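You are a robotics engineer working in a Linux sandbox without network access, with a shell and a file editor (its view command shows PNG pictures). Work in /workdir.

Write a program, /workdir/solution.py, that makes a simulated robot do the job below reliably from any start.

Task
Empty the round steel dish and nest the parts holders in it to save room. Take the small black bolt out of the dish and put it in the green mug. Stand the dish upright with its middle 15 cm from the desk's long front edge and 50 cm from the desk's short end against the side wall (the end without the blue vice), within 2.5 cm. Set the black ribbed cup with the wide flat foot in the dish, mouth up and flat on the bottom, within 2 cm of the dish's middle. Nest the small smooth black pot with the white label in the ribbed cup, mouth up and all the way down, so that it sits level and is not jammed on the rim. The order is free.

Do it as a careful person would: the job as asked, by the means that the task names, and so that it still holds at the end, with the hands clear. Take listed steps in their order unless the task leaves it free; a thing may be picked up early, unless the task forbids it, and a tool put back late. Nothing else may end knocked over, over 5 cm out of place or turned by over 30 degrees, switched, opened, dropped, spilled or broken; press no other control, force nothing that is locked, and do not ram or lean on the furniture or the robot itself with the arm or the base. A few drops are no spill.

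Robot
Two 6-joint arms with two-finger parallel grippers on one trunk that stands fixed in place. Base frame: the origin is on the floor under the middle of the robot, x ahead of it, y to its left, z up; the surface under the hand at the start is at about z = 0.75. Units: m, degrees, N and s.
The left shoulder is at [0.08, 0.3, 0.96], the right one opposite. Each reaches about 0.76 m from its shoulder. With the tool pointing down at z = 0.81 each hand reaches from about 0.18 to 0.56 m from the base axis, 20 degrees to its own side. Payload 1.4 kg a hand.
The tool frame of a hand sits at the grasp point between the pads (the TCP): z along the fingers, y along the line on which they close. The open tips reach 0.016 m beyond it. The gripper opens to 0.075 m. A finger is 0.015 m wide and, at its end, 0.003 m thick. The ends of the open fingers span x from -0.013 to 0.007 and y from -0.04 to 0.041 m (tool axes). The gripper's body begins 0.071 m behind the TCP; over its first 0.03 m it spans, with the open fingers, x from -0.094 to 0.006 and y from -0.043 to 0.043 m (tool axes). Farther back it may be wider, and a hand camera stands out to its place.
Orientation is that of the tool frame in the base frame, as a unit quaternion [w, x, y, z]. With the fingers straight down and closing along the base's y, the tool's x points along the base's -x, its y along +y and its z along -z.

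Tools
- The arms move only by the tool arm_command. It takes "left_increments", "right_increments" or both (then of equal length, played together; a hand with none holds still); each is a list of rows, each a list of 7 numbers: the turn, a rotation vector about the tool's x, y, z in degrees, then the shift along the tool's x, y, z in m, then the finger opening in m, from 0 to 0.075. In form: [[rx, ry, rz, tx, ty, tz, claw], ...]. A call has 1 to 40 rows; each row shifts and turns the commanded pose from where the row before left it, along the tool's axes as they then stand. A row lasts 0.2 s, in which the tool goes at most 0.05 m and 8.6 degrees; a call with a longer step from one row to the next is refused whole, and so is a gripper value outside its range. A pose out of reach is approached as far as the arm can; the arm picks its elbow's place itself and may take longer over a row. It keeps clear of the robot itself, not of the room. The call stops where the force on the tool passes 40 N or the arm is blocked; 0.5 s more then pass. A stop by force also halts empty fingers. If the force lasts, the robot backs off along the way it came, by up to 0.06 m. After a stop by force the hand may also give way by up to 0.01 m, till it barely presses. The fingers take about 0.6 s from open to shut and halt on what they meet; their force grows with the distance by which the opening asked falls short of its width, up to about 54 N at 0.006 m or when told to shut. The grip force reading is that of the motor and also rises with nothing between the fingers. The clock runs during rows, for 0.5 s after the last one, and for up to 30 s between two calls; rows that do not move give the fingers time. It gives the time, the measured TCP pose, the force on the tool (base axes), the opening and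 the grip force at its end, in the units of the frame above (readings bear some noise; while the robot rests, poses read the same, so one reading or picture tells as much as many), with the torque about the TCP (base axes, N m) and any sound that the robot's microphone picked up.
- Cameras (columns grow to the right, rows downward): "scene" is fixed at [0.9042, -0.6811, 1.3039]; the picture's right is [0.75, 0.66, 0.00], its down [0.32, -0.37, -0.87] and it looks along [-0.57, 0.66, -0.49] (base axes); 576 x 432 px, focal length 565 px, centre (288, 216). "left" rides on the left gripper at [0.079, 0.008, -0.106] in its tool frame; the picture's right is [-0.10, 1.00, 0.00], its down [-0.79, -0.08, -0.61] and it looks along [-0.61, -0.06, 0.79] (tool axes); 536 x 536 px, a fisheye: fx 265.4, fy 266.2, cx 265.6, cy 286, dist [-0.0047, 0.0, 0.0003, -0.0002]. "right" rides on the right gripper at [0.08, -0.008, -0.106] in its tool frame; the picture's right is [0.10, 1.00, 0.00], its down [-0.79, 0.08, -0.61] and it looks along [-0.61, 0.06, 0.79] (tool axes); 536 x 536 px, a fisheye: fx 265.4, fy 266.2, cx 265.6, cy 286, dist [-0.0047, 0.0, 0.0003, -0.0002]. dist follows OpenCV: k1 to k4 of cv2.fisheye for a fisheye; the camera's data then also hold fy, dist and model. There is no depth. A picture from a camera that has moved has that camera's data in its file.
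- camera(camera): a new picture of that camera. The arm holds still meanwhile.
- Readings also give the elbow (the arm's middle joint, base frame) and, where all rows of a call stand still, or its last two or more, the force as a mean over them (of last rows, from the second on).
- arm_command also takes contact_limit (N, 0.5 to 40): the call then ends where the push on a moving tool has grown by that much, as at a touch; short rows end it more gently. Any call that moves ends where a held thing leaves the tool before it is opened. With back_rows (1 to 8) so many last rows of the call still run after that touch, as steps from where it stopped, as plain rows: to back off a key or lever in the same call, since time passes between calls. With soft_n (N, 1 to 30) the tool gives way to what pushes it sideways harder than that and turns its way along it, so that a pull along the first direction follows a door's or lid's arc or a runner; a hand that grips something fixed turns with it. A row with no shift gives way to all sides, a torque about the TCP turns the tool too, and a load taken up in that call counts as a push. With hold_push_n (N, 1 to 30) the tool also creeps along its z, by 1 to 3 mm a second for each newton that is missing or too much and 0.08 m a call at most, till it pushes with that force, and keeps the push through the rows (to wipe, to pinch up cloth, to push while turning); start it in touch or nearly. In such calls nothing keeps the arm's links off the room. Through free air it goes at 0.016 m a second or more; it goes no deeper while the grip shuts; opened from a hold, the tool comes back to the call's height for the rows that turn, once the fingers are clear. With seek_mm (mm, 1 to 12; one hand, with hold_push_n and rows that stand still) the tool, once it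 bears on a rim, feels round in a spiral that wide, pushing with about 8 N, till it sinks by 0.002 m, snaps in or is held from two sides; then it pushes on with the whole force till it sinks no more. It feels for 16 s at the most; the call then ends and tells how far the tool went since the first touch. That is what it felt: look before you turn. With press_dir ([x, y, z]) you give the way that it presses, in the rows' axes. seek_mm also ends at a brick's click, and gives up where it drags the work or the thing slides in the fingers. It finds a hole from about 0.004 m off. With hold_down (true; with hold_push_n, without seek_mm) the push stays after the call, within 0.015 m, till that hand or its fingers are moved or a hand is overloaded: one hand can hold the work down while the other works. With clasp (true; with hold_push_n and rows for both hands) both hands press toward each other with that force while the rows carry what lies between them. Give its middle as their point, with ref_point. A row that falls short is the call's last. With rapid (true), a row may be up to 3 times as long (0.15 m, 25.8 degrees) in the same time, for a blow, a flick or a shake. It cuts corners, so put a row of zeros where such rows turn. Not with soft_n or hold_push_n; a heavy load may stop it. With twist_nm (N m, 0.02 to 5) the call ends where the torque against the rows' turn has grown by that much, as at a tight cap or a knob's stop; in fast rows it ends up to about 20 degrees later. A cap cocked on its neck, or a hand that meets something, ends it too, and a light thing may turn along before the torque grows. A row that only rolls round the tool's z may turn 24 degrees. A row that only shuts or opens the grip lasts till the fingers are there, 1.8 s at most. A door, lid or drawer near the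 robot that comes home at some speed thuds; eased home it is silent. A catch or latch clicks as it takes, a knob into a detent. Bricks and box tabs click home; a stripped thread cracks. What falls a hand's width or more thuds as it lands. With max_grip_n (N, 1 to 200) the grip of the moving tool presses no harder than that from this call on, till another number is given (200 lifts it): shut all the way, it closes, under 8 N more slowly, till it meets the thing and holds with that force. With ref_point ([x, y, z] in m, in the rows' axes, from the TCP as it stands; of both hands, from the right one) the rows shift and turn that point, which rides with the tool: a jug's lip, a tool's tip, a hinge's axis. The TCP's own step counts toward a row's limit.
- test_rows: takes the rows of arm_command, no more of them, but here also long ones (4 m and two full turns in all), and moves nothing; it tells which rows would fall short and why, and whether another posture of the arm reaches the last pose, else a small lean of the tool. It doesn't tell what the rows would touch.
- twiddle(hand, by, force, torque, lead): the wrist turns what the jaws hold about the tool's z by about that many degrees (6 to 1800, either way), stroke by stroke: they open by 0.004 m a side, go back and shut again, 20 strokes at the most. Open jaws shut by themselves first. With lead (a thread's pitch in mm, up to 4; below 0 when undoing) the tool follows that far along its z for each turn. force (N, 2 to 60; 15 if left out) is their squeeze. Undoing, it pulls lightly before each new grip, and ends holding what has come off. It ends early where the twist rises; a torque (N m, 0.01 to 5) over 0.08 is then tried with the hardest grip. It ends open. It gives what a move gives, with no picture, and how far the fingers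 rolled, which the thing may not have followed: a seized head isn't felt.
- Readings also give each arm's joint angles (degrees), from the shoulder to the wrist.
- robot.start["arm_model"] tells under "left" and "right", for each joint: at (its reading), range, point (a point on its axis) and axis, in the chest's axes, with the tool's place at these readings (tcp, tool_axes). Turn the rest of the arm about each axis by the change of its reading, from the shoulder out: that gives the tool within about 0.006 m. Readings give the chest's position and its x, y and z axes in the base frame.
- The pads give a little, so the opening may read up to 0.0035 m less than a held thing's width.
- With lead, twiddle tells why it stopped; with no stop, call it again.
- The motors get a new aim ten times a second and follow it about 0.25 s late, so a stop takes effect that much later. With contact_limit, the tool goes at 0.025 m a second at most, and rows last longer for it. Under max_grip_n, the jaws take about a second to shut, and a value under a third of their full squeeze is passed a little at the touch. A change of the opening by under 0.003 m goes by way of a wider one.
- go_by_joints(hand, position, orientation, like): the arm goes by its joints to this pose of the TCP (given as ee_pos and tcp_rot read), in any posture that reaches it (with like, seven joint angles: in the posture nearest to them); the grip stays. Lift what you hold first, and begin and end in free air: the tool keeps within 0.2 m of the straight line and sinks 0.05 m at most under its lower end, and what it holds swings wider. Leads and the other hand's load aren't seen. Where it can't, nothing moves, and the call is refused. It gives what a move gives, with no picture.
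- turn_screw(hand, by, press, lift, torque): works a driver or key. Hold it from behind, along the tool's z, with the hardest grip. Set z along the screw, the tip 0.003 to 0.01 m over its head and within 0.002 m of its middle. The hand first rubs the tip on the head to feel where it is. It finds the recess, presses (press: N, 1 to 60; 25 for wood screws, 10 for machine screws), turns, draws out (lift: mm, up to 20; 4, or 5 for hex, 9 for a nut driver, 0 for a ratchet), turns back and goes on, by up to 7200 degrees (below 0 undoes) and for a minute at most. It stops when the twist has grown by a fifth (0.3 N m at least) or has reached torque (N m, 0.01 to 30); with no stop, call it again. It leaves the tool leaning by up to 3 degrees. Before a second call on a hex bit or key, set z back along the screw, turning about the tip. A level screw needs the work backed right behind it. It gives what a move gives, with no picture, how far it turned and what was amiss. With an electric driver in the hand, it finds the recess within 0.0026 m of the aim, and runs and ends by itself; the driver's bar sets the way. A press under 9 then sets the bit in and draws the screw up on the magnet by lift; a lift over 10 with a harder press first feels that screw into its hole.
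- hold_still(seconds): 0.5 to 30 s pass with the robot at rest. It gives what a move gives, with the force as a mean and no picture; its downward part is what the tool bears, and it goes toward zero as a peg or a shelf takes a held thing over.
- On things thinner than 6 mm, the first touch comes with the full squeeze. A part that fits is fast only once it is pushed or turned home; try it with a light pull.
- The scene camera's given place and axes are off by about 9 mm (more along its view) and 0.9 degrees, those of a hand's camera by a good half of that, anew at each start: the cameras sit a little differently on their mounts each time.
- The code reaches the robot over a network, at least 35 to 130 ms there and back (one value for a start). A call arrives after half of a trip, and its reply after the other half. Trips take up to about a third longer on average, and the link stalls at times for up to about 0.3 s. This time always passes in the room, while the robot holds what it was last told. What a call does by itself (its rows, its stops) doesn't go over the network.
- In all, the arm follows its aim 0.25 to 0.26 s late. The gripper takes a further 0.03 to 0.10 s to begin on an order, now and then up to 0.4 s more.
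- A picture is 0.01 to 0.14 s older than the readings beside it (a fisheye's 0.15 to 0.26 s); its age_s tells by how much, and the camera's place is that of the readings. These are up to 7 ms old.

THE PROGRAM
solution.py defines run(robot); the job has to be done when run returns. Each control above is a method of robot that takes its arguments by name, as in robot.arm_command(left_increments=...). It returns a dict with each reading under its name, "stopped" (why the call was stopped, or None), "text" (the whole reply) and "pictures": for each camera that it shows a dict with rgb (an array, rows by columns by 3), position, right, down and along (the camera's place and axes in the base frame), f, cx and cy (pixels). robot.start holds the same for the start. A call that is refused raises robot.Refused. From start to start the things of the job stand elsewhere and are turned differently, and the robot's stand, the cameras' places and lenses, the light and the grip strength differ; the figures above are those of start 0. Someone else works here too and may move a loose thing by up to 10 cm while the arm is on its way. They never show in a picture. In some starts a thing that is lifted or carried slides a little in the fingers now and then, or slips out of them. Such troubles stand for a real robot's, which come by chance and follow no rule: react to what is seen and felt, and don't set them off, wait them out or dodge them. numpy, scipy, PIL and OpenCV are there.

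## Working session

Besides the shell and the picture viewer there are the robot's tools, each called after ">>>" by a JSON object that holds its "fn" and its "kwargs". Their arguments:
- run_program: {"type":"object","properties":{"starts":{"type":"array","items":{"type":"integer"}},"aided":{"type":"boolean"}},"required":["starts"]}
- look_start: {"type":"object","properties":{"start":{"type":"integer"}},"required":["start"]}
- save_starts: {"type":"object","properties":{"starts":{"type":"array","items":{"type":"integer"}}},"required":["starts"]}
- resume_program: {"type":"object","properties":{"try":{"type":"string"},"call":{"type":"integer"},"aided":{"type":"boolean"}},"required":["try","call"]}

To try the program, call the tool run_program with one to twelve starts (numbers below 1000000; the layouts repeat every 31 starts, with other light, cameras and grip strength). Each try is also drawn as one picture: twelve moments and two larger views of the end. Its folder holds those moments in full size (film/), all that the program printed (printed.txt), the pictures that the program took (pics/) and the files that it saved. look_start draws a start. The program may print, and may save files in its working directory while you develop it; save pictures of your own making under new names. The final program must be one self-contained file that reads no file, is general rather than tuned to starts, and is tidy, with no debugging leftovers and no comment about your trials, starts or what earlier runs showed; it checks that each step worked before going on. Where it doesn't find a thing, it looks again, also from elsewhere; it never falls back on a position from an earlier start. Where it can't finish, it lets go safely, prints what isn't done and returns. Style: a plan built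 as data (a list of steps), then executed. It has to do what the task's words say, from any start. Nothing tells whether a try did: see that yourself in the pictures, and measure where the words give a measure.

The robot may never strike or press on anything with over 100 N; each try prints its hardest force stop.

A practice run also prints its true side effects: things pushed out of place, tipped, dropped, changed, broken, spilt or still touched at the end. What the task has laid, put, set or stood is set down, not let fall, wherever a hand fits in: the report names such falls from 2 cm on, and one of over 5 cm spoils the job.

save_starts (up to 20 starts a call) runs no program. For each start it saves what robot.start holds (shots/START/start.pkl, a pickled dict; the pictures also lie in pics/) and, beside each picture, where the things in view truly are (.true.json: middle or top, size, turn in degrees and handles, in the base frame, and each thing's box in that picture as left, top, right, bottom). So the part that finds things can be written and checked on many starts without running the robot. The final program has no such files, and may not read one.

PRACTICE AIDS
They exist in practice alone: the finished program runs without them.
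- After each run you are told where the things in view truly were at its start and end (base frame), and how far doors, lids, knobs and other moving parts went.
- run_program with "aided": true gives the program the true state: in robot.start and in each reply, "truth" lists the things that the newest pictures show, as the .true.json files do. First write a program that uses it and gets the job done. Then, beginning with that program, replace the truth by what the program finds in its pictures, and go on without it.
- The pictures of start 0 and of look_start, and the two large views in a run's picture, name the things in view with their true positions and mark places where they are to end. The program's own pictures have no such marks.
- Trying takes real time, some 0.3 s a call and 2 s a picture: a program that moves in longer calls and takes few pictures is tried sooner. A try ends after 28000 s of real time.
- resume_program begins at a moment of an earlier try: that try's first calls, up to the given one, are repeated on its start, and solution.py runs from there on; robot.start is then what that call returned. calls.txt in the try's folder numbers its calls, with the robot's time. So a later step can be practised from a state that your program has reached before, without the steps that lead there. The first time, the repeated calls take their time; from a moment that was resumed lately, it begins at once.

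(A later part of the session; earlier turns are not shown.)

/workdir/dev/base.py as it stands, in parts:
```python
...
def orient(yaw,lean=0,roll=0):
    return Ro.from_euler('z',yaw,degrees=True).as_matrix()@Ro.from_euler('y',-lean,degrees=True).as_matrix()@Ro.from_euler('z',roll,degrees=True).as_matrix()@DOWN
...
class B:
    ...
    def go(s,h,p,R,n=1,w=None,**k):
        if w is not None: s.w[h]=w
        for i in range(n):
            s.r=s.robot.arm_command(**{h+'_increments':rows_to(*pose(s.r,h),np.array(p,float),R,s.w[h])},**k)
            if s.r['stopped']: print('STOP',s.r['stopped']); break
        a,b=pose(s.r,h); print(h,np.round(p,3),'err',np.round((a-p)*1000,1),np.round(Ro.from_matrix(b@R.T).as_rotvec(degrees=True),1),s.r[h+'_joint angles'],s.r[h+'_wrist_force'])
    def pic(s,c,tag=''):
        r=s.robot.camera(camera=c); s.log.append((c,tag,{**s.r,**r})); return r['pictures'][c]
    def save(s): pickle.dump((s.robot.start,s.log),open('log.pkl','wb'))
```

```bash
cd /workdir; cat > dev/pnp.py <<'E'
import sys,pickle,numpy as np,cv2
from scipy.spatial.transform import Rotation as Ro
from scipy.optimize import least_squares
np.set_printoptions(precision=1,suppress=True,linewidth=200)
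def proj(P,C,R,p):
    q=(P-C)@R; r=np.hypot(q[...,0],q[...,1]); th=np.arctan2(r,q[...,2]); k=p['dist']
    td=th*(1+k[0]*th**2+k[1]*th**4+k[2]*th**6+k[3]*th**8)
    return np.stack([p['cx']+p['f']*td*q[...,0]/r,p['cy']+p['fy']*td*q[...,1]/r],-1)
def truecam(p,things):
    C0=np.array(p['position']);R0=np.stack([p['right'],p['down'],p['along']],1); R0=Ro.from_matrix(R0).as_matrix()
    T=[t for t in things if 'box' in t and 'centre' in t and 'size' in t and 'cord' not in t['name'] and 'mug' not in t['name']]
    def pts(t):
        c=np.array(t['centre']);s=t['size']
        if any(k in t['name'] for k in('dish','cap','pot')):
            a=np.linspace(0,6.283,40)
            rt,rb={'d':(.074,.062),'c':(.032,.0355),'p':(.0275,.026)}['d' if 'dish' in t['name'] else 'c' if 'cap' in t['name'] else 'p']
            return np.vstack([c+np.c_[r*np.cos(a),r*np.sin(a),0*a+z] for r,z in((rt,s[2]/2),(rb,-s[2]/2))])
        g=np.array([[i,j,k] for i in(-.5,.5) for j in(-.5,.5) for k in(-.5,.5)])*s
        return c+Ro.from_euler('z',t['yaw'],degrees=True).apply(g)
    PP=[pts(t) for t in T]
    def res(x):
        R=Ro.from_rotvec(x[3:]).as_matrix()@R0; o=[]
        for t,P in zip(T,PP):
            u=proj(P,C0+x[:3],R,p); b=np.r_[u.min(0),u.max(0)]-np.array(t['box'])
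            o+=[(b[0]+b[2])/2,(b[1]+b[3])/2]
        return np.r_[o,x[:3]*20]
    s=least_squares(res,np.zeros(6),loss='soft_l1'); return s.x,len(T),np.median(abs(s.fun[:-3]))
if __name__=='__main__':
  for f in sys.argv[1:]:
    st,log=pickle.load(open(f,'rb')); print(f)
    for c,tag,r in log:
        p=r['pictures'][c]; x,n,e=truecam(p,r['truth'])
        q=r[c+'_tcp_rot']; Rt=Ro.from_quat(q[1:]+q[:1]).as_matrix(); tcp=np.array(r[c+'_ee_pos'])
        d=x[:3]+np.cross(x[3:],tcp-p['position'])
        print(c[0],np.array(r[c+'_joint angles'])[[0,1,3,4,5,6]].round(0),'dC',x[:3]*1000,'rot',np.degrees(x[3:]),'rot tool',np.degrees(Rt.T@x[3:]),'dTCP',d*1000,n,round(e,2))
E
python3 dev/pnp.py runs/006_start*/log.pkl
```

```text
runs/006_start0/log.pkl
r [-0. 21. 87. 73. 90. -0.] dC [0. 0. 0.] rot [0. 0. 0.] rot tool [0. 0. 0.] dTCP [0. 0. 0.] 0 nan
r [-0. 38. 60. 87. 90. -0.] dC [0. 0. 0.] rot [0. 0. 0.] rot tool [0. 0. 0.] dTCP [0. 0. 0.] 0 nan
r [ 0. 20. 74. 88. 90.  0.] dC [0. 0. 0.] rot [0. 0. 0.] rot tool [0. 0. 0.] dTCP [0. 0. 0.] 0 nan
r [24. 32. 70. 78. 90. -0.] dC [0. 0. 0.] rot [0. 0. 0.] rot tool [0. 0. 0.] dTCP [0. 0. 0.] 0 nan
r [35. 34. 73. 58. 90. -0.] dC [0. 0. 0.] rot [0. 0. 0.] rot tool [0. 0. 0.] dTCP [0. 0. 0.] 0 nan
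r [35. 49. 55. 52. 90. -0.] dC [0. 0. 0.] rot [0. 0. 0.] rot tool [0. 0. 0.] dTCP [0. 0. 0.] 0 nan
r [11. 41. 70. 45. 90.  1.] dC [0. 0. 0.] rot [0. 0. 0.] rot tool [0. 0. 0.] dTCP [0. 0. 0.] 0 nan
r [14. 41. 63. 76. 90.  4.] dC [0. 0. 0.] rot [0. 0. 0.] rot tool [0. 0. 0.] dTCP [0. 0. 0.] 0 nan
r [ 18.  40.  64.  76.  90. -32.] dC [0. 0. 0.] rot [0. 0. 0.] rot tool [0. 0. 0.] dTCP [0. 0. 0.] 0 nan
r [11. 38. 67. 75. 90. 40.] dC [0. 0. 0.] rot [0. 0. 0.] rot tool [0. 0. 0.] dTCP [0. 0. 0.] 0 nan
r [14. 40. 63. 76. 90.  5.] dC [0. 0. 0.] rot [0. 0. 0.] rot tool [0. 0. 0.] dTCP [0. 0. 0.] 0 nan
r [  9.   6. 104.  60.  91.   8.] dC [0. 0. 0.] rot [0. 0. 0.] rot tool [0. 0. 0.] dTCP [0. 0. 0.] 0 nan
l [ 0. 21. 87. 72. 90.  0.] dC [0. 0. 0.] rot [0. 0. 0.] rot tool [0. 0. 0.] dTCP [0. 0. 0.] 0 nan
l [-0. 38. 60. 87. 90.  0.] dC [0. 0. 0.] rot [0. 0. 0.] rot tool [0. 0. 0.] dTCP [0. 0. 0.] 0 nan
l [-0. 22. 72. 88. 90. -0.] dC [0. 0. 0.] rot [0. 0. 0.] rot tool [0. 0. 0.] dTCP [0. 0. 0.] 0 nan
l [24. 31. 70. 78. 90. -0.] dC [0. 0. 0.] rot [0. 0. 0.] rot tool [0. 0. 0.] dTCP [0. 0. 0.] 0 nan
l [35. 33. 74. 57. 90. -0.] dC [0. 0. 0.] rot [0. 0. 0.] rot tool [0. 0. 0.] dTCP [0. 0. 0.] 0 nan
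l [34. 50. 53. 52. 90. -1.] dC [0. 0. 0.] rot [0. 0. 0.] rot tool [0. 0. 0.] dTCP [0. 0. 0.] 0 nan
l [12. 42. 68. 47. 90.  1.] dC [0. 0. 0.] rot [0. 0. 0.] rot tool [0. 0. 0.] dTCP [0. 0. 0.] 0 nan
l [14. 40. 64. 76. 90.  4.] dC [0. 0. 0.] rot [0. 0. 0.] rot tool [0. 0. 0.] dTCP [0. 0. 0.] 0 nan
l [11. 38. 67. 74. 90. 40.] dC [0. 0. 0.] rot [0. 0. 0.] rot tool [0. 0. 0.] dTCP [0. 0. 0.] 0 nan
l [ 17.  39.  66.  75.  90. -32.] dC [0. 0. 0.] rot [0. 0. 0.] rot tool [0. 0. 0.] dTCP [0. 0. 0.] 0 nan
l [14. 40. 62. 77. 90.  3.] dC [0. 0. 0.] rot [0. 0. 0.] rot tool [0. 0. 0.] dTCP [0. 0. 0.] 0 nan
l [ 10.   6. 104.  60.  91.   9.] dC [0. 0. 0.] rot [0. 0. 0.] rot tool [0. 0. 0.] dTCP [0. 0. 0.] 0 nan
runs/006_start1/log.pkl
r [ 0. 21. 87. 73. 90. -0.] dC [0. 0. 0.] rot [0. 0. 0.] rot tool [0. 0. 0.] dTCP [0. 0. 0.] 0 nan
r [-0. 38. 59. 87. 90.  0.] dC [0. 0. 0.] rot [0. 0. 0.] rot tool [0. 0. 0.] dTCP [0. 0. 0.] 0 nan
r [ 0. 24. 70. 87. 90.  0.] dC [0. 0. 0.] rot [0. 0. 0.] rot tool [0. 0. 0.] dTCP [0. 0. 0.] 0 nan
r [24. 32. 70. 78. 90. -1.] dC [0. 0. 0.] rot [0. 0. 0.] rot tool [0. 0. 0.] dTCP [0. 0. 0.] 0 nan
r [35. 34. 72. 58. 90. -0.] dC [0. 0. 0.] rot [0. 0. 0.] rot tool [0. 0. 0.] dTCP [0. 0. 0.] 0 nan
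r [34. 48. 56. 51. 90. -1.] dC [0. 0. 0.] rot [0. 0. 0.] rot tool [0. 0. 0.] dTCP [0. 0. 0.] 0 nan
r [12. 41. 70. 45. 91.  1.] dC [0. 0. 0.] rot [0. 0. 0.] rot tool [0. 0. 0.] dTCP [0. 0. 0.] 0 nan
r [14. 41. 62. 77. 90.  4.] dC [0. 0. 0.] rot [0. 0. 0.] rot tool [0. 0. 0.] dTCP [0. 0. 0.] 0 nan
r [ 18.  40.  64.  76.  90. -32.] dC [0. 0. 0.] rot [0. 0. 0.] rot tool [0. 0. 0.] dTCP [0. 0. 0.] 0 nan
r [11. 38. 67. 75. 90. 40.] dC [0. 0. 0.] rot [0. 0. 0.] rot tool [0. 0. 0.] dTCP [0. 0. 0.] 0 nan
r [13. 40. 63. 76. 90.  4.] dC [0. 0. 0.] rot [0. 0. 0.] rot tool [0. 0. 0.] dTCP [0. 0. 0.] 0 nan
r [ 10.   7. 104.  60.  92.   9.] dC [0. 0. 0.] rot [0. 0. 0.] rot tool [0. 0. 0.] dTCP [0. 0. 0.] 0 nan
l [ 0. 21. 86. 73. 90.  0.] dC [0. 0. 0.] rot [0. 0. 0.] rot tool [0. 0. 0.] dTCP [0. 0. 0.] 0 nan
l [ 0. 38. 60. 87. 90.  0.] dC [0. 0. 0.] rot [0. 0. 0.] rot tool [0. 0. 0.] dTCP [0. 0. 0.] 0 nan
l [ 0. 22. 72. 88. 90.  0.] dC [0. 0. 0.] rot [0. 0. 0.] rot tool [0. 0. 0.] dTCP [0. 0. 0.] 0 nan
l [24. 32. 70. 78. 90. -1.] dC [0. 0. 0.] rot [0. 0. 0.] rot tool [0. 0. 0.] dTCP [0. 0. 0.] 0 nan
l [35. 34. 73. 58. 90. -1.] dC [0. 0. 0.] rot [0. 0. 0.] rot tool [0. 0. 0.] dTCP [0. 0. 0.] 0 nan
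l [35. 48. 56. 51. 90. -1.] dC [0. 0. 0.] rot [0. 0. 0.] rot tool [0. 0. 0.] dTCP [0. 0. 0.] 0 nan
l [12. 41. 70. 45. 90.  1.] dC [0. 0. 0.] rot [0. 0. 0.] rot tool [0. 0. 0.] dTCP [0. 0. 0.] 0 nan
l [14. 41. 62. 77. 90.  4.] dC [0. 0. 0.] rot [0. 0. 0.] rot tool [0. 0. 0.] dTCP [0. 0. 0.] 0 nan
l [10. 39. 67. 75. 90. 40.] dC [0. 0. 0.] rot [0. 0. 0.] rot tool [0. 0. 0.] dTCP [0. 0. 0.] 0 nan
l [ 17.  39.  65.  75.  90. -32.] dC [0. 0. 0.] rot [0. 0. 0.] rot tool [0. 0. 0.] dTCP [0. 0. 0.] 0 nan
l [14. 40. 62. 76. 90.  3.] dC [0. 0. 0.] rot [0. 0. 0.] rot tool [0. 0. 0.] dTCP [0. 0. 0.] 0 nan
l [ 10.   6. 104.  60.  92.  10.] dC [0. 0. 0.] rot [0. 0. 0.] rot tool [0. 0. 0.] dTCP [0. 0. 0.] 0 nan
runs/006_start2/log.pkl
r [-0. 21. 87. 73. 90. -0.] dC [0. 0. 0.] rot [0. 0. 0.] rot tool [0. 0. 0.] dTCP [0. 0. 0.] 0 nan
r [ 0. 38. 60. 88. 90.  0.] dC [0. 0. 0.] rot [0. 0. 0.] rot tool [0. 0. 0.] dTCP [0. 0. 0.] 0 nan
r [-0. 22. 71. 88. 90.  0.] dC [0. 0. 0.] rot [0. 0. 0.] rot tool [0. 0. 0.] dTCP [0. 0. 0.] 0 nan
r [24. 31. 71. 78. 90. -1.] dC [0. 0. 0.] rot [0. 0. 0.] rot tool [0. 0. 0.] dTCP [0. 0. 0.] 0 nan
r [35. 34. 72. 58. 90. -0.] dC [0. 0. 0.] rot [0. 0. 0.] rot tool [0. 0. 0.] dTCP [0. 0. 0.] 0 nan
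r [34. 49. 54. 53. 90. -1.] dC [0. 0. 0.] rot [0. 0. 0.] rot tool [0. 0. 0.] dTCP [0. 0. 0.] 0 nan
r [12. 40. 71. 45. 91.  1.] dC [0. 0. 0.] rot [0. 0. 0.] rot tool [0. 0. 0.] dTCP [0. 0. 0.] 0 nan
r [13. 40. 64. 76. 90.  4.] dC [0. 0. 0.] rot [0. 0. 0.] rot tool [0. 0. 0.] dTCP [0. 0. 0.] 0 nan
r [ 18.  40.  64.  76.  90. -32.] dC [0. 0. 0.] rot [0. 0. 0.] rot tool [0. 0. 0.] dTCP [0. 0. 0.] 0 nan
r [11. 38. 67. 74. 90. 40.] dC [0. 0. 0.] rot [0. 0. 0.] rot tool [0. 0. 0.] dTCP [0. 0. 0.] 0 nan
r [14. 40. 63. 76. 90.  5.] dC [0. 0. 0.] rot [0. 0. 0.] rot tool [0. 0. 0.] dTCP [0. 0. 0.] 0 nan
r [ 10.   7. 104.  60.  92.   9.] dC [0. 0. 0.] rot [0. 0. 0.] rot tool [0. 0. 0.] dTCP [0. 0. 0.] 0 nan
l [ 0. 21. 87. 73. 90.  0.] dC [0. 0. 0.] rot [0. 0. 0.] rot tool [0. 0. 0.] dTCP [0. 0. 0.] 0 nan
l [-0. 39. 60. 84. 90.  0.] dC [0. 0. 0.] rot [0. 0. 0.] rot tool [0. 0. 0.] dTCP [0. 0. 0.] 0 nan
l [-0. 32. 65. 85. 90.  0.] dC [0. 0. 0.] rot [0. 0. 0.] rot tool [0. 0. 0.] dTCP [0. 0. 0.] 0 nan
l [24. 31. 70. 81. 89. -0.] dC [0. 0. 0.] rot [0. 0. 0.] rot tool [0. 0. 0.] dTCP [0. 0. 0.] 0 nan
l [35. 34. 73. 58. 90. -0.] dC [0. 0. 0.] rot [0. 0. 0.] rot tool [0. 0. 0.] dTCP [0. 0. 0.] 0 nan
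l [34. 49. 54. 52. 90. -1.] dC [0. 0. 0.] rot [0. 0. 0.] rot tool [0. 0. 0.] dTCP [0. 0. 0.] 0 nan
l [12. 41. 71. 45. 90.  1.] dC [0. 0. 0.] rot [0. 0. 0.] rot tool [0. 0. 0.] dTCP [0. 0. 0.] 0 nan
l [14. 40. 63. 76. 90.  4.] dC [0. 0. 0.] rot [0. 0. 0.] rot tool [0. 0. 0.] dTCP [0. 0. 0.] 0 nan
l [11. 40. 66. 75. 90. 40.] dC [0. 0. 0.] rot [0. 0. 0.] rot tool [0. 0. 0.] dTCP [0. 0. 0.] 0 nan
l [ 17.  39.  66.  75.  90. -32.] dC [0. 0. 0.] rot [0. 0. 0.] rot tool [0. 0. 0.] dTCP [0. 0. 0.] 0 nan
l [14. 40. 62. 77. 90.  3.] dC [0. 0. 0.] rot [0. 0. 0.] rot tool [0. 0. 0.] dTCP [0. 0. 0.] 0 nan
l [  9.   7. 103.  61.  91.   9.] dC [0. 0. 0.] rot [0. 0. 0.] rot tool [0. 0. 0.] dTCP [0. 0. 0.] 0 nan
numpy/_core/fromnumeric.py:3860: RuntimeWarning: Mean of empty slice.
  return _methods._mean(a, axis=axis, dtype=dtype,
numpy/_core/_methods.py:144: RuntimeWarning: invalid value encountered in scalar divide
  ret = ret.dtype.type(ret / rcount)
```

```bash
cd /workdir; python3 - <<'E'
import pickle
st,log=pickle.load(open('runs/006_start0/log.pkl','rb'))
c,t,r=log[3]; print(r['truth'][:2]); print(r['pictures'][c].keys()); print(st['truth'][:1])
import cv2,numpy as np
ims=[log[i][2]['pictures'][log[i][0]]['rgb'][:,:,::-1] for i in (2,3,4,14,15,20)]
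cv2.imwrite('dev/m1.png',np.vstack([np.hstack(ims[:3]),np.hstack(ims[3:])]))
E
ls runs/006_start0/pics | head -20
```

```text
[{'name': 'short five-millimetre bolt', 'centre': [0.51, -0.091, 0.767], 'size': [0.028, 0.009, 0.008], 'yaw': -90.0, 'tilt': 3, 'foot_top_z': [0.762, 0.772]}, {'name': 'mug', 'centre': [0.502, -0.349, 0.797], 'size': [0.116, 0.078, 0.095], 'yaw': -79.0, 'tilt': 0, 'foot_top_z': [0.75, 0.845], 'handles': [[0.512, -0.401, 0.805]]}]
dict_keys(['position', 'right', 'down', 'along', 'f', 'cx', 'cy', 'fy', 'dist', 'model', 'age_s', 'rgb'])
[{'name': 'short five-millimetre bolt', 'centre': [0.51, -0.091, 0.767], 'size': [0.028, 0.009, 0.008], 'yaw': -90.0, 'tilt': 3, 'foot_top_z': [0.762, 0.772]}]
000_left.json
000_left.png
000_right.json
000_right.png
000_scene.json
000_scene.png
003_right.json
003_right.png
005_right.json
005_right.png
007_right.json
007_right.png
010_right.json
010_right.png
012_right.json
012_right.png
014_right.json
014_right.png
016_right.json
016_right.png
```

View /workdir/dev/m1.png

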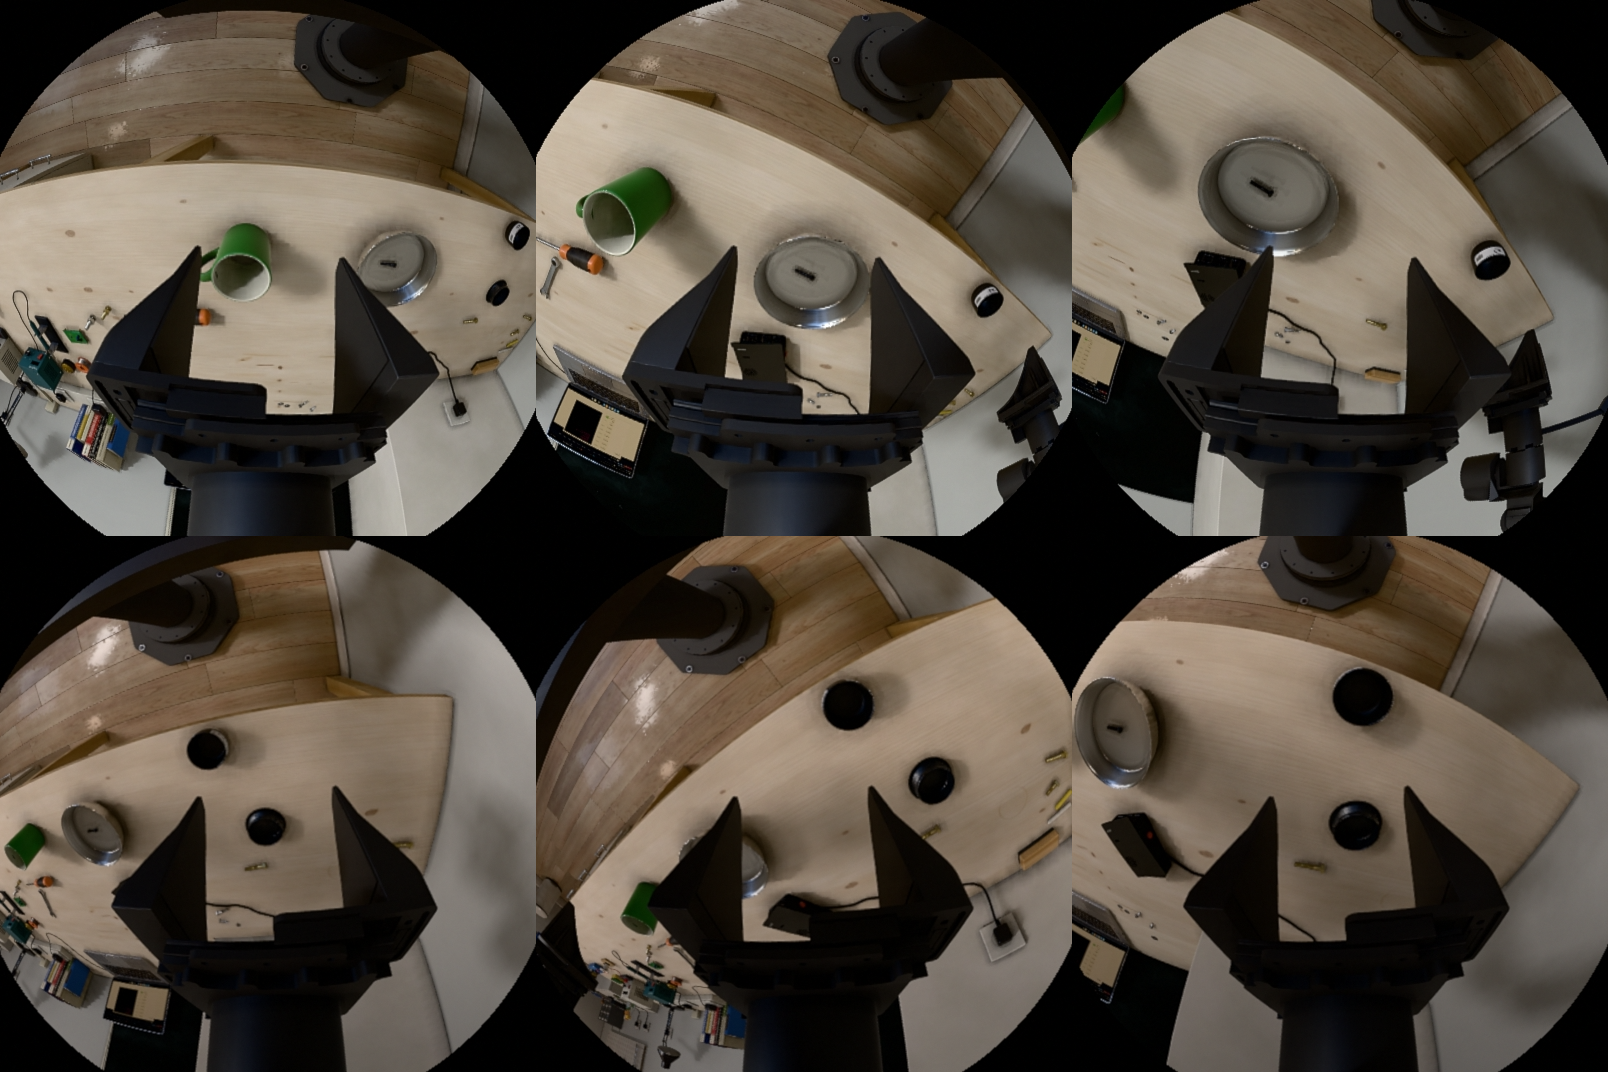

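```bash
cd /workdir; cat > dev/pnp0.py <<'E'
import sys,json; sys.path.insert(0,'dev')
from pnp import *
for s in range(0,24):
    r=pickle.load(open(f'shots/{s}/start.pkl','rb')); o=f'{s:2d} '
    for c in ('left','right'):
        p=r['pictures'][c]; x,n,e=truecam(p,json.load(open(f'shots/{s}/pics/000_{c}.true.json'))['things'])
        tcp=np.array(r[c+'_ee_pos']); d=x[:3]+np.cross(x[3:],tcp-p['position'])
        o+=f"{c[0]} dC {x[:3]*1000} rot {np.degrees(x[3:])} n{n} e{e:.1f}".ljust(62)
    print(o)
E
python3 dev/pnp0.py
```

```text
 0 l dC [1.  8.8 2.3] rot [-1.2  0.8 -5.2] n11 e0.6              r dC [3.6 0.7 2.6] rot [-0.9 -0.1 -2.6] n10 e0.6              
 1 l dC [-0.8  8.1 -0.5] rot [-1.4  0.1  1.2] n10 e0.8           r dC [-1.1  2.2  6.5] rot [ 1.6  2.  -2.2] n10 e0.6           
 2 l dC [-1.2 -3.3 -3.4] rot [ 1.3  2.9 -0.3] n8 e0.3            r dC [ 23.6  33.6 -62.6] rot [ 3.5 -6.4  0.7] n8 e0.9         
 3 l dC [  0.    1.1 -13.3] rot [-1.3 -4.2 -1.7] n8 e0.8         r dC [  1.3 -16.1  -3.8] rot [-1.5 -3.   2.5] n9 e0.6         
 4 l dC [-27.4  17.2  12.2] rot [-0.1 -0.2  2.7] n7 e0.7         r dC [17.  31.6 12.1] rot [-5.2  2.4 -2.9] n6 e0.5            
 5 l dC [ 1.6 -8.4  6.4] rot [-0.   2.5 -2.2] n8 e0.7            r dC [ 16.4  18.3 -52.8] rot [ 1.8 -6.1 -2.3] n9 e0.6         
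 6 l dC [ -2.    0.7 -15.3] rot [ 1.  -4.7 -4.5] n8 e0.9         r dC [  2.    5.8 -18.6] rot [ 2.7 -1.5 -2.3] n10 e0.6        
 7 l dC [-13.3   9.4 -20.5] rot [ 1.4 -2.3 -1.1] n4 e0.8         r dC [-12.1 -22.7  -8.5] rot [ 1.1 -0.9  1.7] n7 e0.7         
 8 l dC [-18.3  23.7  -5.1] rot [-4.4 -3.3 -4.9] n6 e1.3         r dC [-37.6 -10.2 -37.7] rot [ 2.9 -9.9  1.3] n6 e0.3         
 9 l dC [49.1  1.5 66.1] rot [-1.4 12.   0.9] n6 e1.7            r dC [-12.4 -20.7  -2.2] rot [ 2.9 -3.9 -0.9] n6 e0.9         
10 l dC [-26.9 107.3  66. ] rot [ 2.1  0.8 -3.5] n4 e0.5         r dC [ 5.3  5.3 17.4] rot [-1.9  2.6  3.1] n7 e0.8            
11 l dC [-15.6  26.6 -34.2] rot [-3.4 -6.   0.1] n5 e0.9         r dC [39.  -3.5 37.3] rot [-3.   9.4  3.5] n8 e1.0            
12 l dC [ 2.6 -3.8 -1.2] rot [-2.2 -1.4 -0.1] n8 e0.6            r dC [  5.3  -3.9 -10.8] rot [ 3.4  0.4 -0.4] n9 e0.4         
13 l dC [-9.6  0.  -7.7] rot [ 0.6 -2.  -1.7] n9 e0.6            r dC [-16.9 -47.8  83.6] rot [ 0.1  8.6 -7. ] n8 e1.1         
14 l dC [-13.1  -1.  -13.5] rot [-1.7 -1.9  1.3] n10 e0.4        r dC [-5.   0.2  0.1] rot [-0.3 -0.3 -0.8] n10 e0.9           
15 l dC [-13.2 -41.1  -4. ] rot [ 4.1 -0.5  0. ] n8 e0.9         r dC [ 18.4  15.1 -35.1] rot [ 4.3 -2.8  4.1] n9 e2.2         
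16 l dC [-3.  29.5 31.4] rot [-1.3 -1.1 -1.1] n5 e1.0            r dC [ 6.5  0.5 18. ] rot [-2.2  3.   1.9] n8 e0.4            
17 l dC [10.2  5.6 -2.1] rot [-0.9  2.3 -2.4] n13 e0.7           r dC [ 9.5 -7.1  4.3] rot [-1.2  3.4 -1.5] n11 e0.9           
18 l dC [ -2.5 -99.6 109.2] rot [4.9 6.5 4.3] n5 e1.0            r dC [ 17.7 -15.9  93.3] rot [-4.4 12.9 -5.3] n4 e0.3         
19 l dC [ 3.  -2.1  5.6] rot [ 1.1  2.3 -2.2] n9 e0.8            r dC [ -7.5   9.7 -10.7] rot [-1.6 -2.9 -1.5] n9 e0.5         
20 l dC [-12.9  -2.2   2.3] rot [-1.8 -2.6  2.1] n8 e0.6         r dC [-20.1 -17.1  41.8] rot [ 0.2  3.2 -4. ] n7 e0.5         
21 l dC [  76.1  101.9 -190.3] rot [ -9.9 -10.9 -17.7] n5 e0.6   r dC [  3.3  -4.5 -43.1] rot [ 0.9 -7.6  3.7] n7 e2.4         
22 l dC [ -5.7 -10.1  -5.1] rot [ 0.1 -0.4 -0.2] n7 e0.6         r dC [  3.7   2.2 -11. ] rot [ 3.6 -1.7 -1.7] n10 e0.9        
23 l dC [-6.7  6.6 -2.9] rot [-1.3 -0.9 -1.4] n8 e0.6            r dC [ 28.5  20.7 -58.2] rot [ 1.3 -5.1  1.8] n10 e0.9        
```

```bash
cd /workdir; cat > dev/manh.py <<'E'
import sys,pickle,numpy as np,cv2
from scipy.spatial.transform import Rotation as Ro
from scipy.optimize import least_squares
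sys.path.insert(0,'dev')
from pnp import proj
np.set_printoptions(precision=1,suppress=True,linewidth=200)
F=280;N=1100
def segs(p):
    g=cv2.cvtColor(p['rgb'],cv2.COLOR_RGB2GRAY).astype(np.float32)
    g=255*(g/255)**0.7
    u,v=np.meshgrid(np.arange(N)-N/2+.01,np.arange(N)-N/2+.01)
    uv=proj(np.dstack([u,v,0*u+F]),np.zeros(3),np.eye(3),p).astype(np.float32)
    im=cv2.remap(g,uv[...,0],uv[...,1],cv2.INTER_CUBIC).clip(0,255).astype(np.uint8)
    L=cv2.createLineSegmentDetector(cv2.LSD_REFINE_STD,0.7,0.6,1.0).detect(im)[0][:,0]
    a=np.c_[L[:,:2]-N/2,np.full(len(L),F)];b=np.c_[L[:,2:]-N/2,np.full(len(L),F)]
    a/=np.linalg.norm(a,axis=1)[:,None];b/=np.linalg.norm(b,axis=1)[:,None]
    n=np.cross(a,b);l=np.linalg.norm(n,axis=1);m=proj(a+b,np.zeros(3),np.eye(3),p)
    hand=(m[:,1]>235)&(abs(m[:,0]-266)<np.minimum(190,85+(m[:,1]-235)*0.9))
    k=(l>0.05)&~hand&(np.hypot(m[:,0]-268,m[:,1]-280)<280)&(m.min(1)>4)&(m.max(1)<531)
    return n[k]/l[k,None],l[k],L[k],im
def manh(p,yaw=0,draw=None):
    n,l,L,im=segs(p); R0=Ro.from_matrix(np.stack([p['right'],p['down'],p['along']],1)).as_matrix()
    A=Ro.from_euler('z',yaw,degrees=True).as_matrix(); nw=n@R0.T
    sig=0.0012/l+0.002
    def res(x): return np.abs(Ro.from_rotvec(x).apply(nw)@A).min(1)/sig
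    best=None
    G=np.random.RandomState(0).randn(400,3)*0.045
    sc=[(np.sqrt(l)*np.exp(-0.5*(res(x)*sig/(sig+0.01))**2)).sum() for x in G]
    for i in np.argsort(sc)[-5:]:
        x=G[i]
        for f in(3,1): s=least_squares(res,x,loss='cauchy',f_scale=f); x=s.x
        if best is None or s.cost<best.cost: best=s
    J=best.jac; sd=np.degrees(np.sqrt(np.diag(np.linalg.inv(J.T@J))))
    if draw:
        im=cv2.cvtColor(im,cv2.COLOR_GRAY2BGR); ax=np.abs(Ro.from_rotvec(best.x).apply(nw)@A).argmin(1)
        for q,k,r in zip(L.astype(int),ax,best.fun): cv2.line(im,q[:2],q[2:],[(0,0,255),(0,255,0),(255,0,0)][k] if r<2 else (0,255,255),2)
        cv2.imwrite(draw,im)
    return best.x,sd,(best.fun<2).sum()
if __name__=='__main__':
  for f in sys.argv[1:]:
    st,log=pickle.load(open(f,'rb')); print(f)
    for i,(c,tag,r) in enumerate(log):
        p=r['pictures'][c]; x,sd,n=manh(p,draw='dev/m1.png' if i==3 else None)
        q=r[c+'_tcp_rot']; Rt=Ro.from_quat(q[1:]+q[:1]).as_matrix()
        print(c[0],str(np.array(r[c+'_joint angles'])[[0,1,3,4,5,6]].round(0)).ljust(32),'rot',str(np.degrees(x)).ljust(17),'tool',str(np.degrees(Rt.T@x)).ljust(17),sd,n)
E
python3 dev/manh.py runs/006_start[01]/log.pkl
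```

```text
runs/006_start0/log.pkl
r [-0. 21. 87. 73. 90. -0.]        rot [-0.7 -0.6 -2.7]  tool [ 0.6 -0.6  2.7]  [0.3 0.2 0.1] 119
r [-0. 38. 60. 87. 90. -0.]        rot [-0.7 -0.9 -2.7]  tool [ 0.5 -0.9  2.7]  [0.3 0.3 0.1] 64
r [ 0. 20. 74. 88. 90.  0.]        rot [-1.  -0.9 -2.8]  tool [ 0.9 -0.9  2.8]  [0.4 0.2 0.1] 95
r [24. 32. 70. 78. 90. -0.]        rot [-0.4 -2.3 -2.8]  tool [ 1.3 -2.   2.8]  [0.2 0.3 0.1] 97
r [35. 34. 73. 58. 90. -0.]        rot [ 0.3 -1.  -3.1]  tool [ 1.1 -1.   2.9]  [0.2 0.2 0.1] 87
r [35. 49. 55. 52. 90. -0.]        rot [ 0.3 -0.9 -2.6]  tool [ 1.3 -0.9  2.3]  [0.2 0.3 0.2] 59
r [11. 41. 70. 45. 90.  1.]        rot [ 0.1 -0.4 -6. ]  tool [ 2.5 -0.5  5.4]  [0.3 0.3 0.7] 40
r [14. 41. 63. 76. 90.  4.]        rot [-0.4 -1.6 -2.9]  tool [ 0.7 -1.5  2.9]  [0.4 0.2 0.2] 61
r [ 18.  40.  64.  76.  90. -32.]  rot [-0.7 -1.  -3. ]  tool [ 1.2 -0.1  3. ]  [0.2 0.3 0.1] 58
r [11. 38. 67. 75. 90. 40.]        rot [-1.1  0.1 -2.2]  tool [ 1.  -0.5  2.2]  [0.3 0.6 0.1] 73
r [14. 40. 63. 76. 90.  5.]        rot [-0.5 -1.1 -3. ]  tool [ 0.7 -1.   3. ]  [0.3 0.2 0.2] 55
r [  9.   6. 104.  60.  91.   8.]  rot [-0.4 -0.7 -2.2]  tool [ 0.8 -0.7  2.1]  [0.3 0.1 0.1] 100
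l [ 0. 21. 87. 72. 90.  0.]        rot [-0.9  1.3 -5. ]  tool [0.9 1.3 5. ]     [0.3 0.2 0.1] 99
l [-0. 38. 60. 87. 90.  0.]        rot [-1.1  0.9 -4.9]  tool [0.6 0.9 4.9]     [0.4 0.4 0.1] 69
l [-0. 22. 72. 88. 90. -0.]        rot [-0.9  1.1 -4.8]  tool [0.7 1.1 4.8]     [0.4 0.3 0.1] 79
l [24. 31. 70. 78. 90. -0.]        rot [ 0.1  1.5 -4.2]  tool [0.5 1.5 4.2]     [0.3 0.4 0.1] 93
l [35. 33. 74. 57. 90. -0.]        rot [ 2.   0.6 -4.6]  tool [-0.   1.6  4.8]  [0.3 0.5 0.1] 91
l [34. 50. 53. 52. 90. -1.]        rot [ 2.6  1.1 -5.1]  tool [0.8 2.3 5.3]     [0.2 0.6 0.2] 37
l [12. 42. 68. 47. 90.  1.]        rot [ 2.5  1.4 -8.2]  tool [1.3 1.8 8.4]     [0.4 0.5 0.8] 30
l [14. 40. 64. 76. 90.  4.]        rot [ 0.2  1.4 -4.7]  tool [0.  1.4 4.7]     [0.5 0.4 0.1] 62
l [11. 38. 67. 74. 90. 40.]        rot [ 0.7  0.8 -5.5]  tool [-1.   0.4  5.5]  [0.4 0.2 0.2] 50
l [ 17.  39.  66.  75.  90. -32.]  rot [-0.2  1.6 -4.5]  tool [1.4 1.  4.5]     [0.2 0.3 0.2] 70
l [14. 40. 62. 77. 90.  3.]        rot [ 2.  -0.1 -5.7]  tool [-1.8  0.3  5.7]  [0.4 0.1 0.2] 67
l [ 10.   6. 104.  60.  91.   9.]  rot [ 0.3  1.5 -5.2]  tool [0.5 1.5 5.2]     [0.3 0.2 0.1] 90
runs/006_start1/log.pkl
r [ 0. 21. 87. 73. 90. -0.]        rot [ 1.6  1.9 -2.2]  tool [-1.6  1.9  2.2]  [0.3 0.2 0.1] 102
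r [-0. 38. 59. 87. 90.  0.]        rot [ 2.   1.7 -2.4]  tool [-2.1  1.7  2.2]  [0.3 0.3 0.2] 75
r [ 0. 24. 70. 87. 90.  0.]        rot [ 1.5  1.7 -2.1]  tool [-1.6  1.7  2.1]  [0.3 0.2 0.2] 89
r [24. 32. 70. 78. 90. -1.]        rot [ 0.8  2.2 -2.3]  tool [-1.6  1.6  2.3]  [0.2 0.3 0.1] 101
r [35. 34. 72. 58. 90. -0.]        rot [-0.1  2.5 -1.8]  tool [-0.8  2.1  2.1]  [0.2 0.3 0.1] 89
r [34. 48. 56. 51. 90. -1.]        rot [ 0.   2.7 -1.2]  tool [-1.   2.2  1.7]  [0.3 0.3 0.2] 53
r [12. 41. 70. 45. 91.  1.]        rot [ 1.2  2.7 -6.1]  tool [1.  2.5 6.3]     [0.4 0.3 0.8] 45
r [14. 41. 62. 77. 90.  4.]        rot [ 0.6  2.3 -2.2]  tool [-1.   2.2  2.2]  [0.4 0.3 0.1] 52
r [ 18.  40.  64.  76.  90. -32.]  rot [ 0.8  2.5 -2.3]  tool [-2.4  1.   2.3]  [0.3 0.2 0.1] 65
r [11. 38. 67. 75. 90. 40.]        rot [ 0.9  2.3 -1.9]  tool [0.3 2.5 1.9]     [0.3 0.5 0.1] 63
r [13. 40. 63. 76. 90.  4.]        rot [ 0.6  2.3 -2.2]  tool [-0.9  2.1  2.2]  [0.4 0.1 0.2] 56
r [ 10.   7. 104.  60.  92.   9.]  rot [ 1.3  2.2 -1.6]  tool [-1.   2.2  1.7]  [0.3 0.1 0.1] 95
l [ 0. 21. 86. 73. 90.  0.]        rot [-0.8  0.4  1.6]  tool [ 0.8  0.4 -1.6]  [0.4 0.2 0.1] 83
l [ 0. 38. 60. 87. 90.  0.]        rot [-0.7 -0.1  1.7]  tool [ 0.9 -0.1 -1.6]  [0.5 0.3 0.1] 54
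l [ 0. 22. 72. 88. 90.  0.]        rot [-1.4  0.5  1.6]  tool [ 1.5  0.5 -1.5]  [0.5 0.3 0.1] 70
l [24. 32. 70. 78. 90. -1.]        rot [-0.   0.5  1.3]  tool [ 0.2  0.5 -1.3]  [0.3 0.3 0.1] 92
l [35. 34. 73. 58. 90. -1.]        rot [0.1 1.6 1.1]     tool [ 0.6  1.4 -1.3]  [0.3 0.5 0.1] 79
l [35. 48. 56. 51. 90. -1.]        rot [0.4 1.5 0.7]     tool [ 0.2  1.4 -0.8]  [0.3 0.7 0.2] 25
l [12. 41. 70. 45. 90.  1.]        rot [-1.6  2.4 -3.9]  tool [3.4 2.  2.8]     [0.3 0.5 0.8] 18
l [14. 41. 62. 77. 90.  4.]        rot [-0.1  1.   1.4]  tool [ 0.3  1.  -1.4]  [0.5 0.4 0.1] 59
l [10. 39. 67. 75. 90. 40.]        rot [-1.  -0.5  1.1]  tool [ 1.2  0.1 -1.1]  [0.5 0.4 0.1] 39
l [ 17.  39.  65.  75.  90. -32.]  rot [-0.4  0.8  1.5]  tool [ 0.9  0.2 -1.5]  [0.3 0.4 0.2] 87
l [14. 40. 62. 76. 90.  3.]        rot [-0.3  0.3  0.8]  tool [ 0.3  0.2 -0.8]  [0.4 0.4 0.1] 56
l [ 10.   6. 104.  60.  92.  10.]  rot [-1.3  0.8  1. ]  tool [ 1.1  0.8 -1.1]  [0.3 0.2 0.1] 91
```

View /workdir/dev/m1.png

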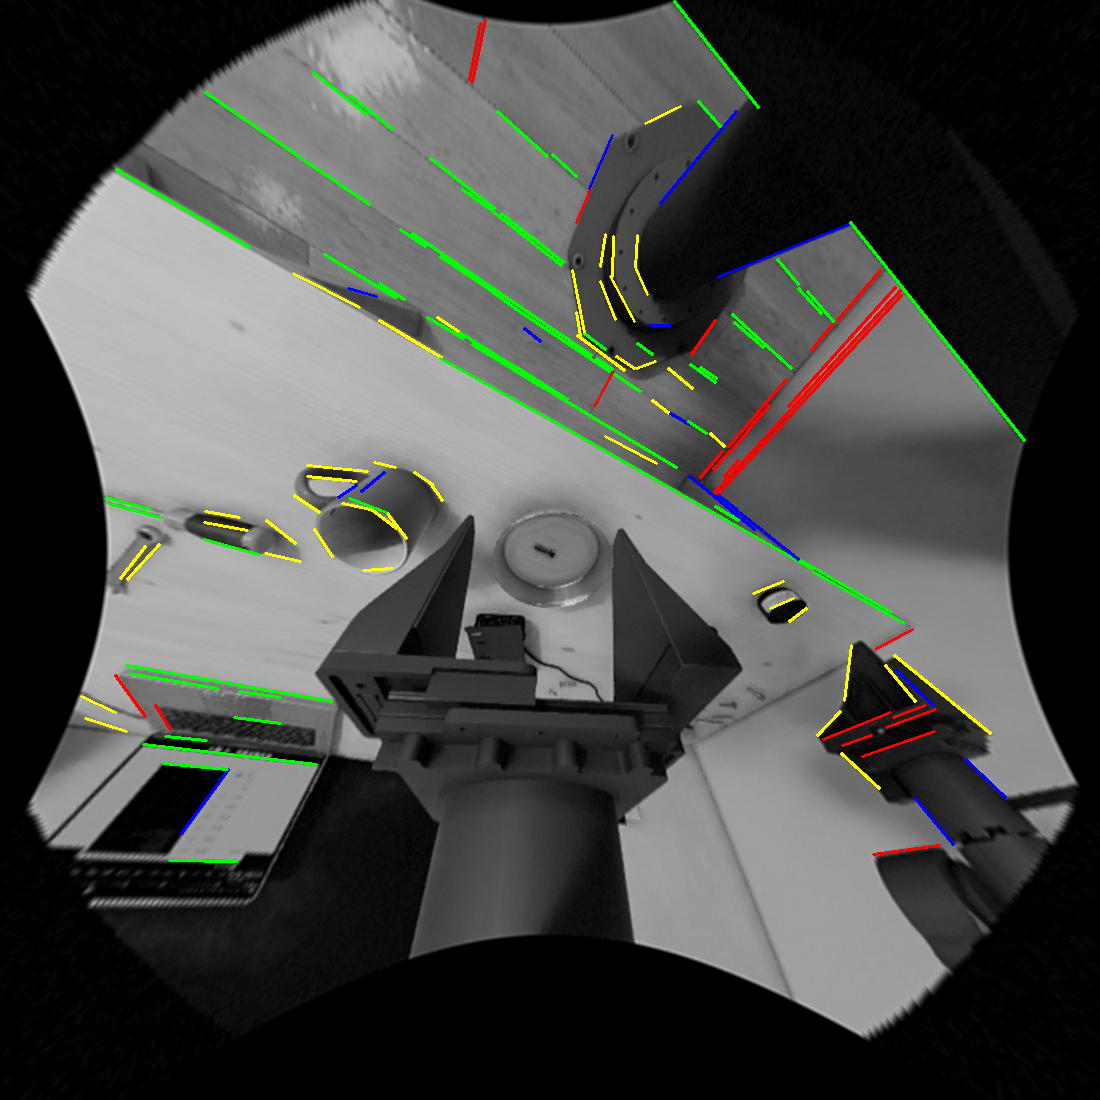

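```bash
cd /workdir; cat dev/base.py - > solution.py <<'E'
def run(robot):
    b=B(robot)
    h='left'
    for (x,y,z,yaw,lean,roll) in [(0.435,0.286,0.83,0,0,0),(0.435,0.286,0.81,0,0,0),(0.39,0.286,0.80,0,20,0),(0.45,0.286,0.83,0,20,0),(0.566,0.252,0.83,-5,20,0),(0.566,0.252,0.80,-5,20,0),(0.52,0.255,0.79,-5,30,0),(0.5,0.25,0.86,-5,15,0),(0.4,0.25,0.95,-5,0,0),(0.40,0.0,0.93,-90,25,0)]:
        b.go(h,[x,y,z],orient(yaw,lean,roll),n=2)
        b.pic(h)
    h='right'
    b.go(h,[0.40,-0.3,0.95],orient(0))
    for (x,y,z,yaw,lean,roll,w) in [(0.40,-0.14,0.95,60,25,0,0),(0.38,-0.12,0.97,30,0,-30,0),(0.38,-0.12,0.97,30,0,-30,0.075)]:
        b.go(h,[x,y,z],orient(yaw,lean,roll),n=2,w=w)
        b.pic(h); b.pic('left')
    b.go('left',[0.4,0.3,0.95],orient(0))
    for (x,y,z,yaw,lean,roll) in [(0.51,-0.09,0.87,25,20,0),(0.51,-0.09,0.81,25,20,0),(0.48,-0.09,0.91,25,20,0),(0.52,-0.288,0.91,0,20,0),(0.52,-0.288,0.875,0,27,0)]:
        b.go(h,[x,y,z],orient(yaw,lean,roll),n=2)
        b.pic(h)
    b.save()
E
```

```text
(no output)
```

>>> {"fn": "run_program", "kwargs": {"starts": [1], "aided": true}}

```text
start 1: the program ran to its end; ended at 47 s after 59 calls; force stops 0; side effects: none; picture: runs/007_start1/film.png
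truly, at the start (base frame, m): short five-millimetre bolt middle [0.51, -0.091, 0.767], turned -90.0 degrees; mug middle [0.521, -0.288, 0.797], turned -106.0 degrees; steel parts dish middle [0.51, -0.08, 0.771], turned -90.0 degrees; desk front strip top [0.495, -0.55, 0.75], turned -90.0 degrees; ribbed end cap middle [0.566, 0.252, 0.762], turned 51.0 degrees; small black pot middle [0.435, 0.286, 0.767], turned 64.0 degrees; medium eight-millimetre bolt middle [0.658, 0.223, 0.755], turned -80.0 degrees; cross screwdriver middle [0.665, -0.5, 0.765], turned -82.0 degrees; long eight-millimetre bolt middle [0.651, 0.513, 0.755], turned -100.0 degrees; short eight-millimetre bolt middle [0.716, 0.499, 0.755], turned -60.0 degrees; vented controller lid middle [0.709, -0.072, 0.784], turned -61.0 degrees; black controller box middle [0.716, -0.069, 0.766], turned -69.0 degrees; yellow bolt middle [0.665, -0.64, 0.768], turned -78.0 degrees; yellow nut middle [0.665, -0.64, 0.764], turned -78.0 degrees
truly, at the end (base frame, m): short five-millimetre bolt middle [0.51, -0.091, 0.767], turned -90.0 degrees; mug middle [0.521, -0.288, 0.797], turned -106.0 degrees; steel parts dish middle [0.51, -0.08, 0.771], turned -90.0 degrees; desk front strip top [0.495, -0.55, 0.75], turned -90.0 degrees; ribbed end cap middle [0.566, 0.252, 0.762], turned 51.0 degrees; small black pot middle [0.435, 0.286, 0.767], turned 64.0 degrees; cross screwdriver middle [0.665, -0.5, 0.765], turned -82.0 degrees; vented controller lid middle [0.709, -0.072, 0.784], turned -61.0 degrees; black controller box middle [0.716, -0.069, 0.766], turned -69.0 degrees; controller power button middle [0.678, -0.04, 0.768], slid to -0.0 (shut 0.0, open 0.002); medium eight-millimetre bolt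 middle [0.658, 0.223, 0.755], turned -80.0 degrees; yellow bolt middle [0.665, -0.64, 0.768], turned -78.0 degrees; yellow nut middle [0.665, -0.64, 0.764], turned -78.0 degrees; medium spanner middle [0.78, -0.57, 0.754], turned -28.0 degrees; short eight-millimetre bolt middle [0.716, 0.499, 0.755], turned -60.0 degrees
truly, parts that move: controller power button slides from 0 (shut) to 2 (open) mm: -0 at the start, -0 to -0 on the way, -0 at the end
left [0.435 0.286 0.83 ] err [ 0.3 -0.4  0. ] [0.2 0.  0.3] [2.0, 38.9, 0.0, 87.0, 54.1, 90.2, 2.3] [-5.0, 0.5, 0.3]
left [0.435 0.286 0.81 ] err [-1.7  0.2 -2.7] [0.  0.3 0.1] [1.9, 41.0, 0.0, 89.2, 50.2, 90.0, 2.0] [2.4, -0.6, 0.4]
left [0.39  0.286 0.8  ] err [-0.5  0.9 -0.3] [-0.2 -0.  -0.2] [2.3, 18.3, 0.0, 127.9, 13.9, 90.5, 2.1] [3.7, -0.1, -1.5]
left [0.45  0.286 0.83 ] err [-1.1 -0.8 -0.8] [-0.  -0.   0.1] [2.3, 25.1, 0.0, 109.5, 25.5, 90.8, 2.2] [-2.2, 0.6, 0.9]
left [0.566 0.252 0.83 ] err [2.1 0.3 2.2] [ 0.  -0.3  0.1] [5.4, 50.1, 0.0, 66.6, 43.0, 90.3, 0.5] [-0.6, 0.1, 0.8]
left [0.566 0.252 0.8  ] err [-0.1 -1.   0.7] [-0.   0.2 -0.1] [5.6, 52.3, 0.0, 69.9, 38.0, 90.2, 0.5] [-3.5, 0.3, 2.7]
left [0.52  0.255 0.79 ] err [-3.   0.8 -2.4] [0.  0.3 0. ] [5.6, 36.8, 0.0, 104.4, 9.1, 90.2, 0.5] [2.9, -0.5, -1.7]
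left [0.5  0.25 0.86] err [-1.1  0.2  0.8] [-0.1  0.1  0. ] [6.4, 36.9, 0.0, 82.2, 45.8, 90.2, 1.4] [-2.8, 1.4, 0.2]
left [0.4  0.25 0.95] err [ 0.6 -0.9  0.4] [ 0.1 -0.   0.2] [8.1, 26.0, 0.0, 79.2, 74.7, 90.1, 3.3] [0.5, -0.2, -0.8]
left [0.4  0.   0.93] err [0.6 1.3 0.2] [ 0.1 -0.3 -0. ] [38.4, 32.1, 0.0, 74.7, 57.0, 70.9, -49.0] [-1.9, 2.2, 0.6]
right [ 0.4  -0.3   0.95] err [-1.9 -0.6 -5.8] [-0.2  1.   0.2] [0.0, 25.6, 0.0, 81.4, 74.0, 90.2, -0.2] [1.9, -1.1, -2.5]
right [ 0.4  -0.14  0.95] err [0.4 0.1 0.5] [ 0.  -0.1  0. ] [22.4, 12.0, 0.0, 98.4, 49.2, 75.1, -34.9] [6.1, 1.4, 2.3]
right [ 0.38 -0.12  0.97] err [0.  0.7 0.4] [-0.  -0.1  0.2] [26.5, 30.7, 0.0, 67.7, 81.5, 90.0, 26.3] [-5.8, -2.8, -1.9]
right [ 0.38 -0.12  0.97] err [ 0.1  0.3 -2.9] [-0.3  0.2 -0.1] [26.4, 31.1, 0.0, 67.8, 81.4, 90.3, 26.5] [2.6, 2.0, 1.3]
left [0.4  0.3  0.95] err [ 0.4 -4.  -2. ] [-0.7  0.2 -0.9] [0.4, 25.4, 0.0, 80.8, 74.1, 89.3, -0.5] [-4.7, 0.0, -1.9]
right [ 0.51 -0.09  0.87] err [-0.9 -0.6 -1.2] [-0.   0.2  0.1] [25.0, 44.7, 0.0, 67.6, 47.8, 89.9, -0.1] [-6.0, -2.7, -1.0]
right [ 0.51 -0.09  0.81] err [-2.1 -1.1 -4.7] [-0.   0.3  0.1] [25.0, 48.7, 0.0, 75.5, 36.1, 89.9, -0.1] [-7.4, -2.4, 0.7]
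right [ 0.48 -0.09  0.91] err [-0.5  0.4 -2.1] [-0.4  0.3  0.2] [26.8, 37.1, 0.0, 71.7, 51.8, 90.8, 1.4] [-0.8, -0.7, -2.5]
right [ 0.52  -0.288  0.91 ] err [0.3 0.8 3.4] [ 0.2 -0.5 -0.2] [1.6, 33.8, 0.0, 75.8, 50.0, 90.4, 1.7] [-5.3, 0.0, -0.2]
right [ 0.52  -0.288  0.875] err [3.1 0.  5.4] [ 0.3 -1.2 -0.2] [1.5, 29.1, 0.0, 92.6, 30.2, 90.5, 1.6] [5.7, 0.3, 0.5]
```

```bash
cd /workdir; cat > dev/show.py <<'E'
import sys,pickle,cv2,numpy as np
# show.py log cols gamma crop(x0,y0,x1,y1) zoom idx...
st,log=pickle.load(open(sys.argv[1],'rb')); cols=int(sys.argv[2]); g=float(sys.argv[3]); x0,y0,x1,y1=map(int,sys.argv[4].split(',')); z=float(sys.argv[5])
ims=[]
for i in map(int,sys.argv[6:]):
    im=log[i][2]['pictures'][log[i][0]]['rgb'][y0:y1,x0:x1,::-1]
    im=cv2.resize((255*(im/255.)**g).astype(np.uint8),None,fx=z,fy=z,interpolation=cv2.INTER_CUBIC); cv2.putText(im,str(i),(5,20),0,0.7,(0,255,255),2); ims.append(im)
while len(ims)%cols: ims.append(ims[0]*0)
cv2.imwrite('dev/m1.png',np.vstack([np.hstack(ims[i:i+cols]) for i in range(0,len(ims),cols)]))
E
python3 dev/show.py runs/007_start1/log.pkl 3 0.55 150,180,400,430 2.2 0 1 2 4 5 6; cp dev/m1.png dev/m2.png; python3 dev/show.py runs/007_start1/log.pkl 3 0.55 0,0,536,536 1 11 13 15 16 17 20
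```

```text
(no output)
```

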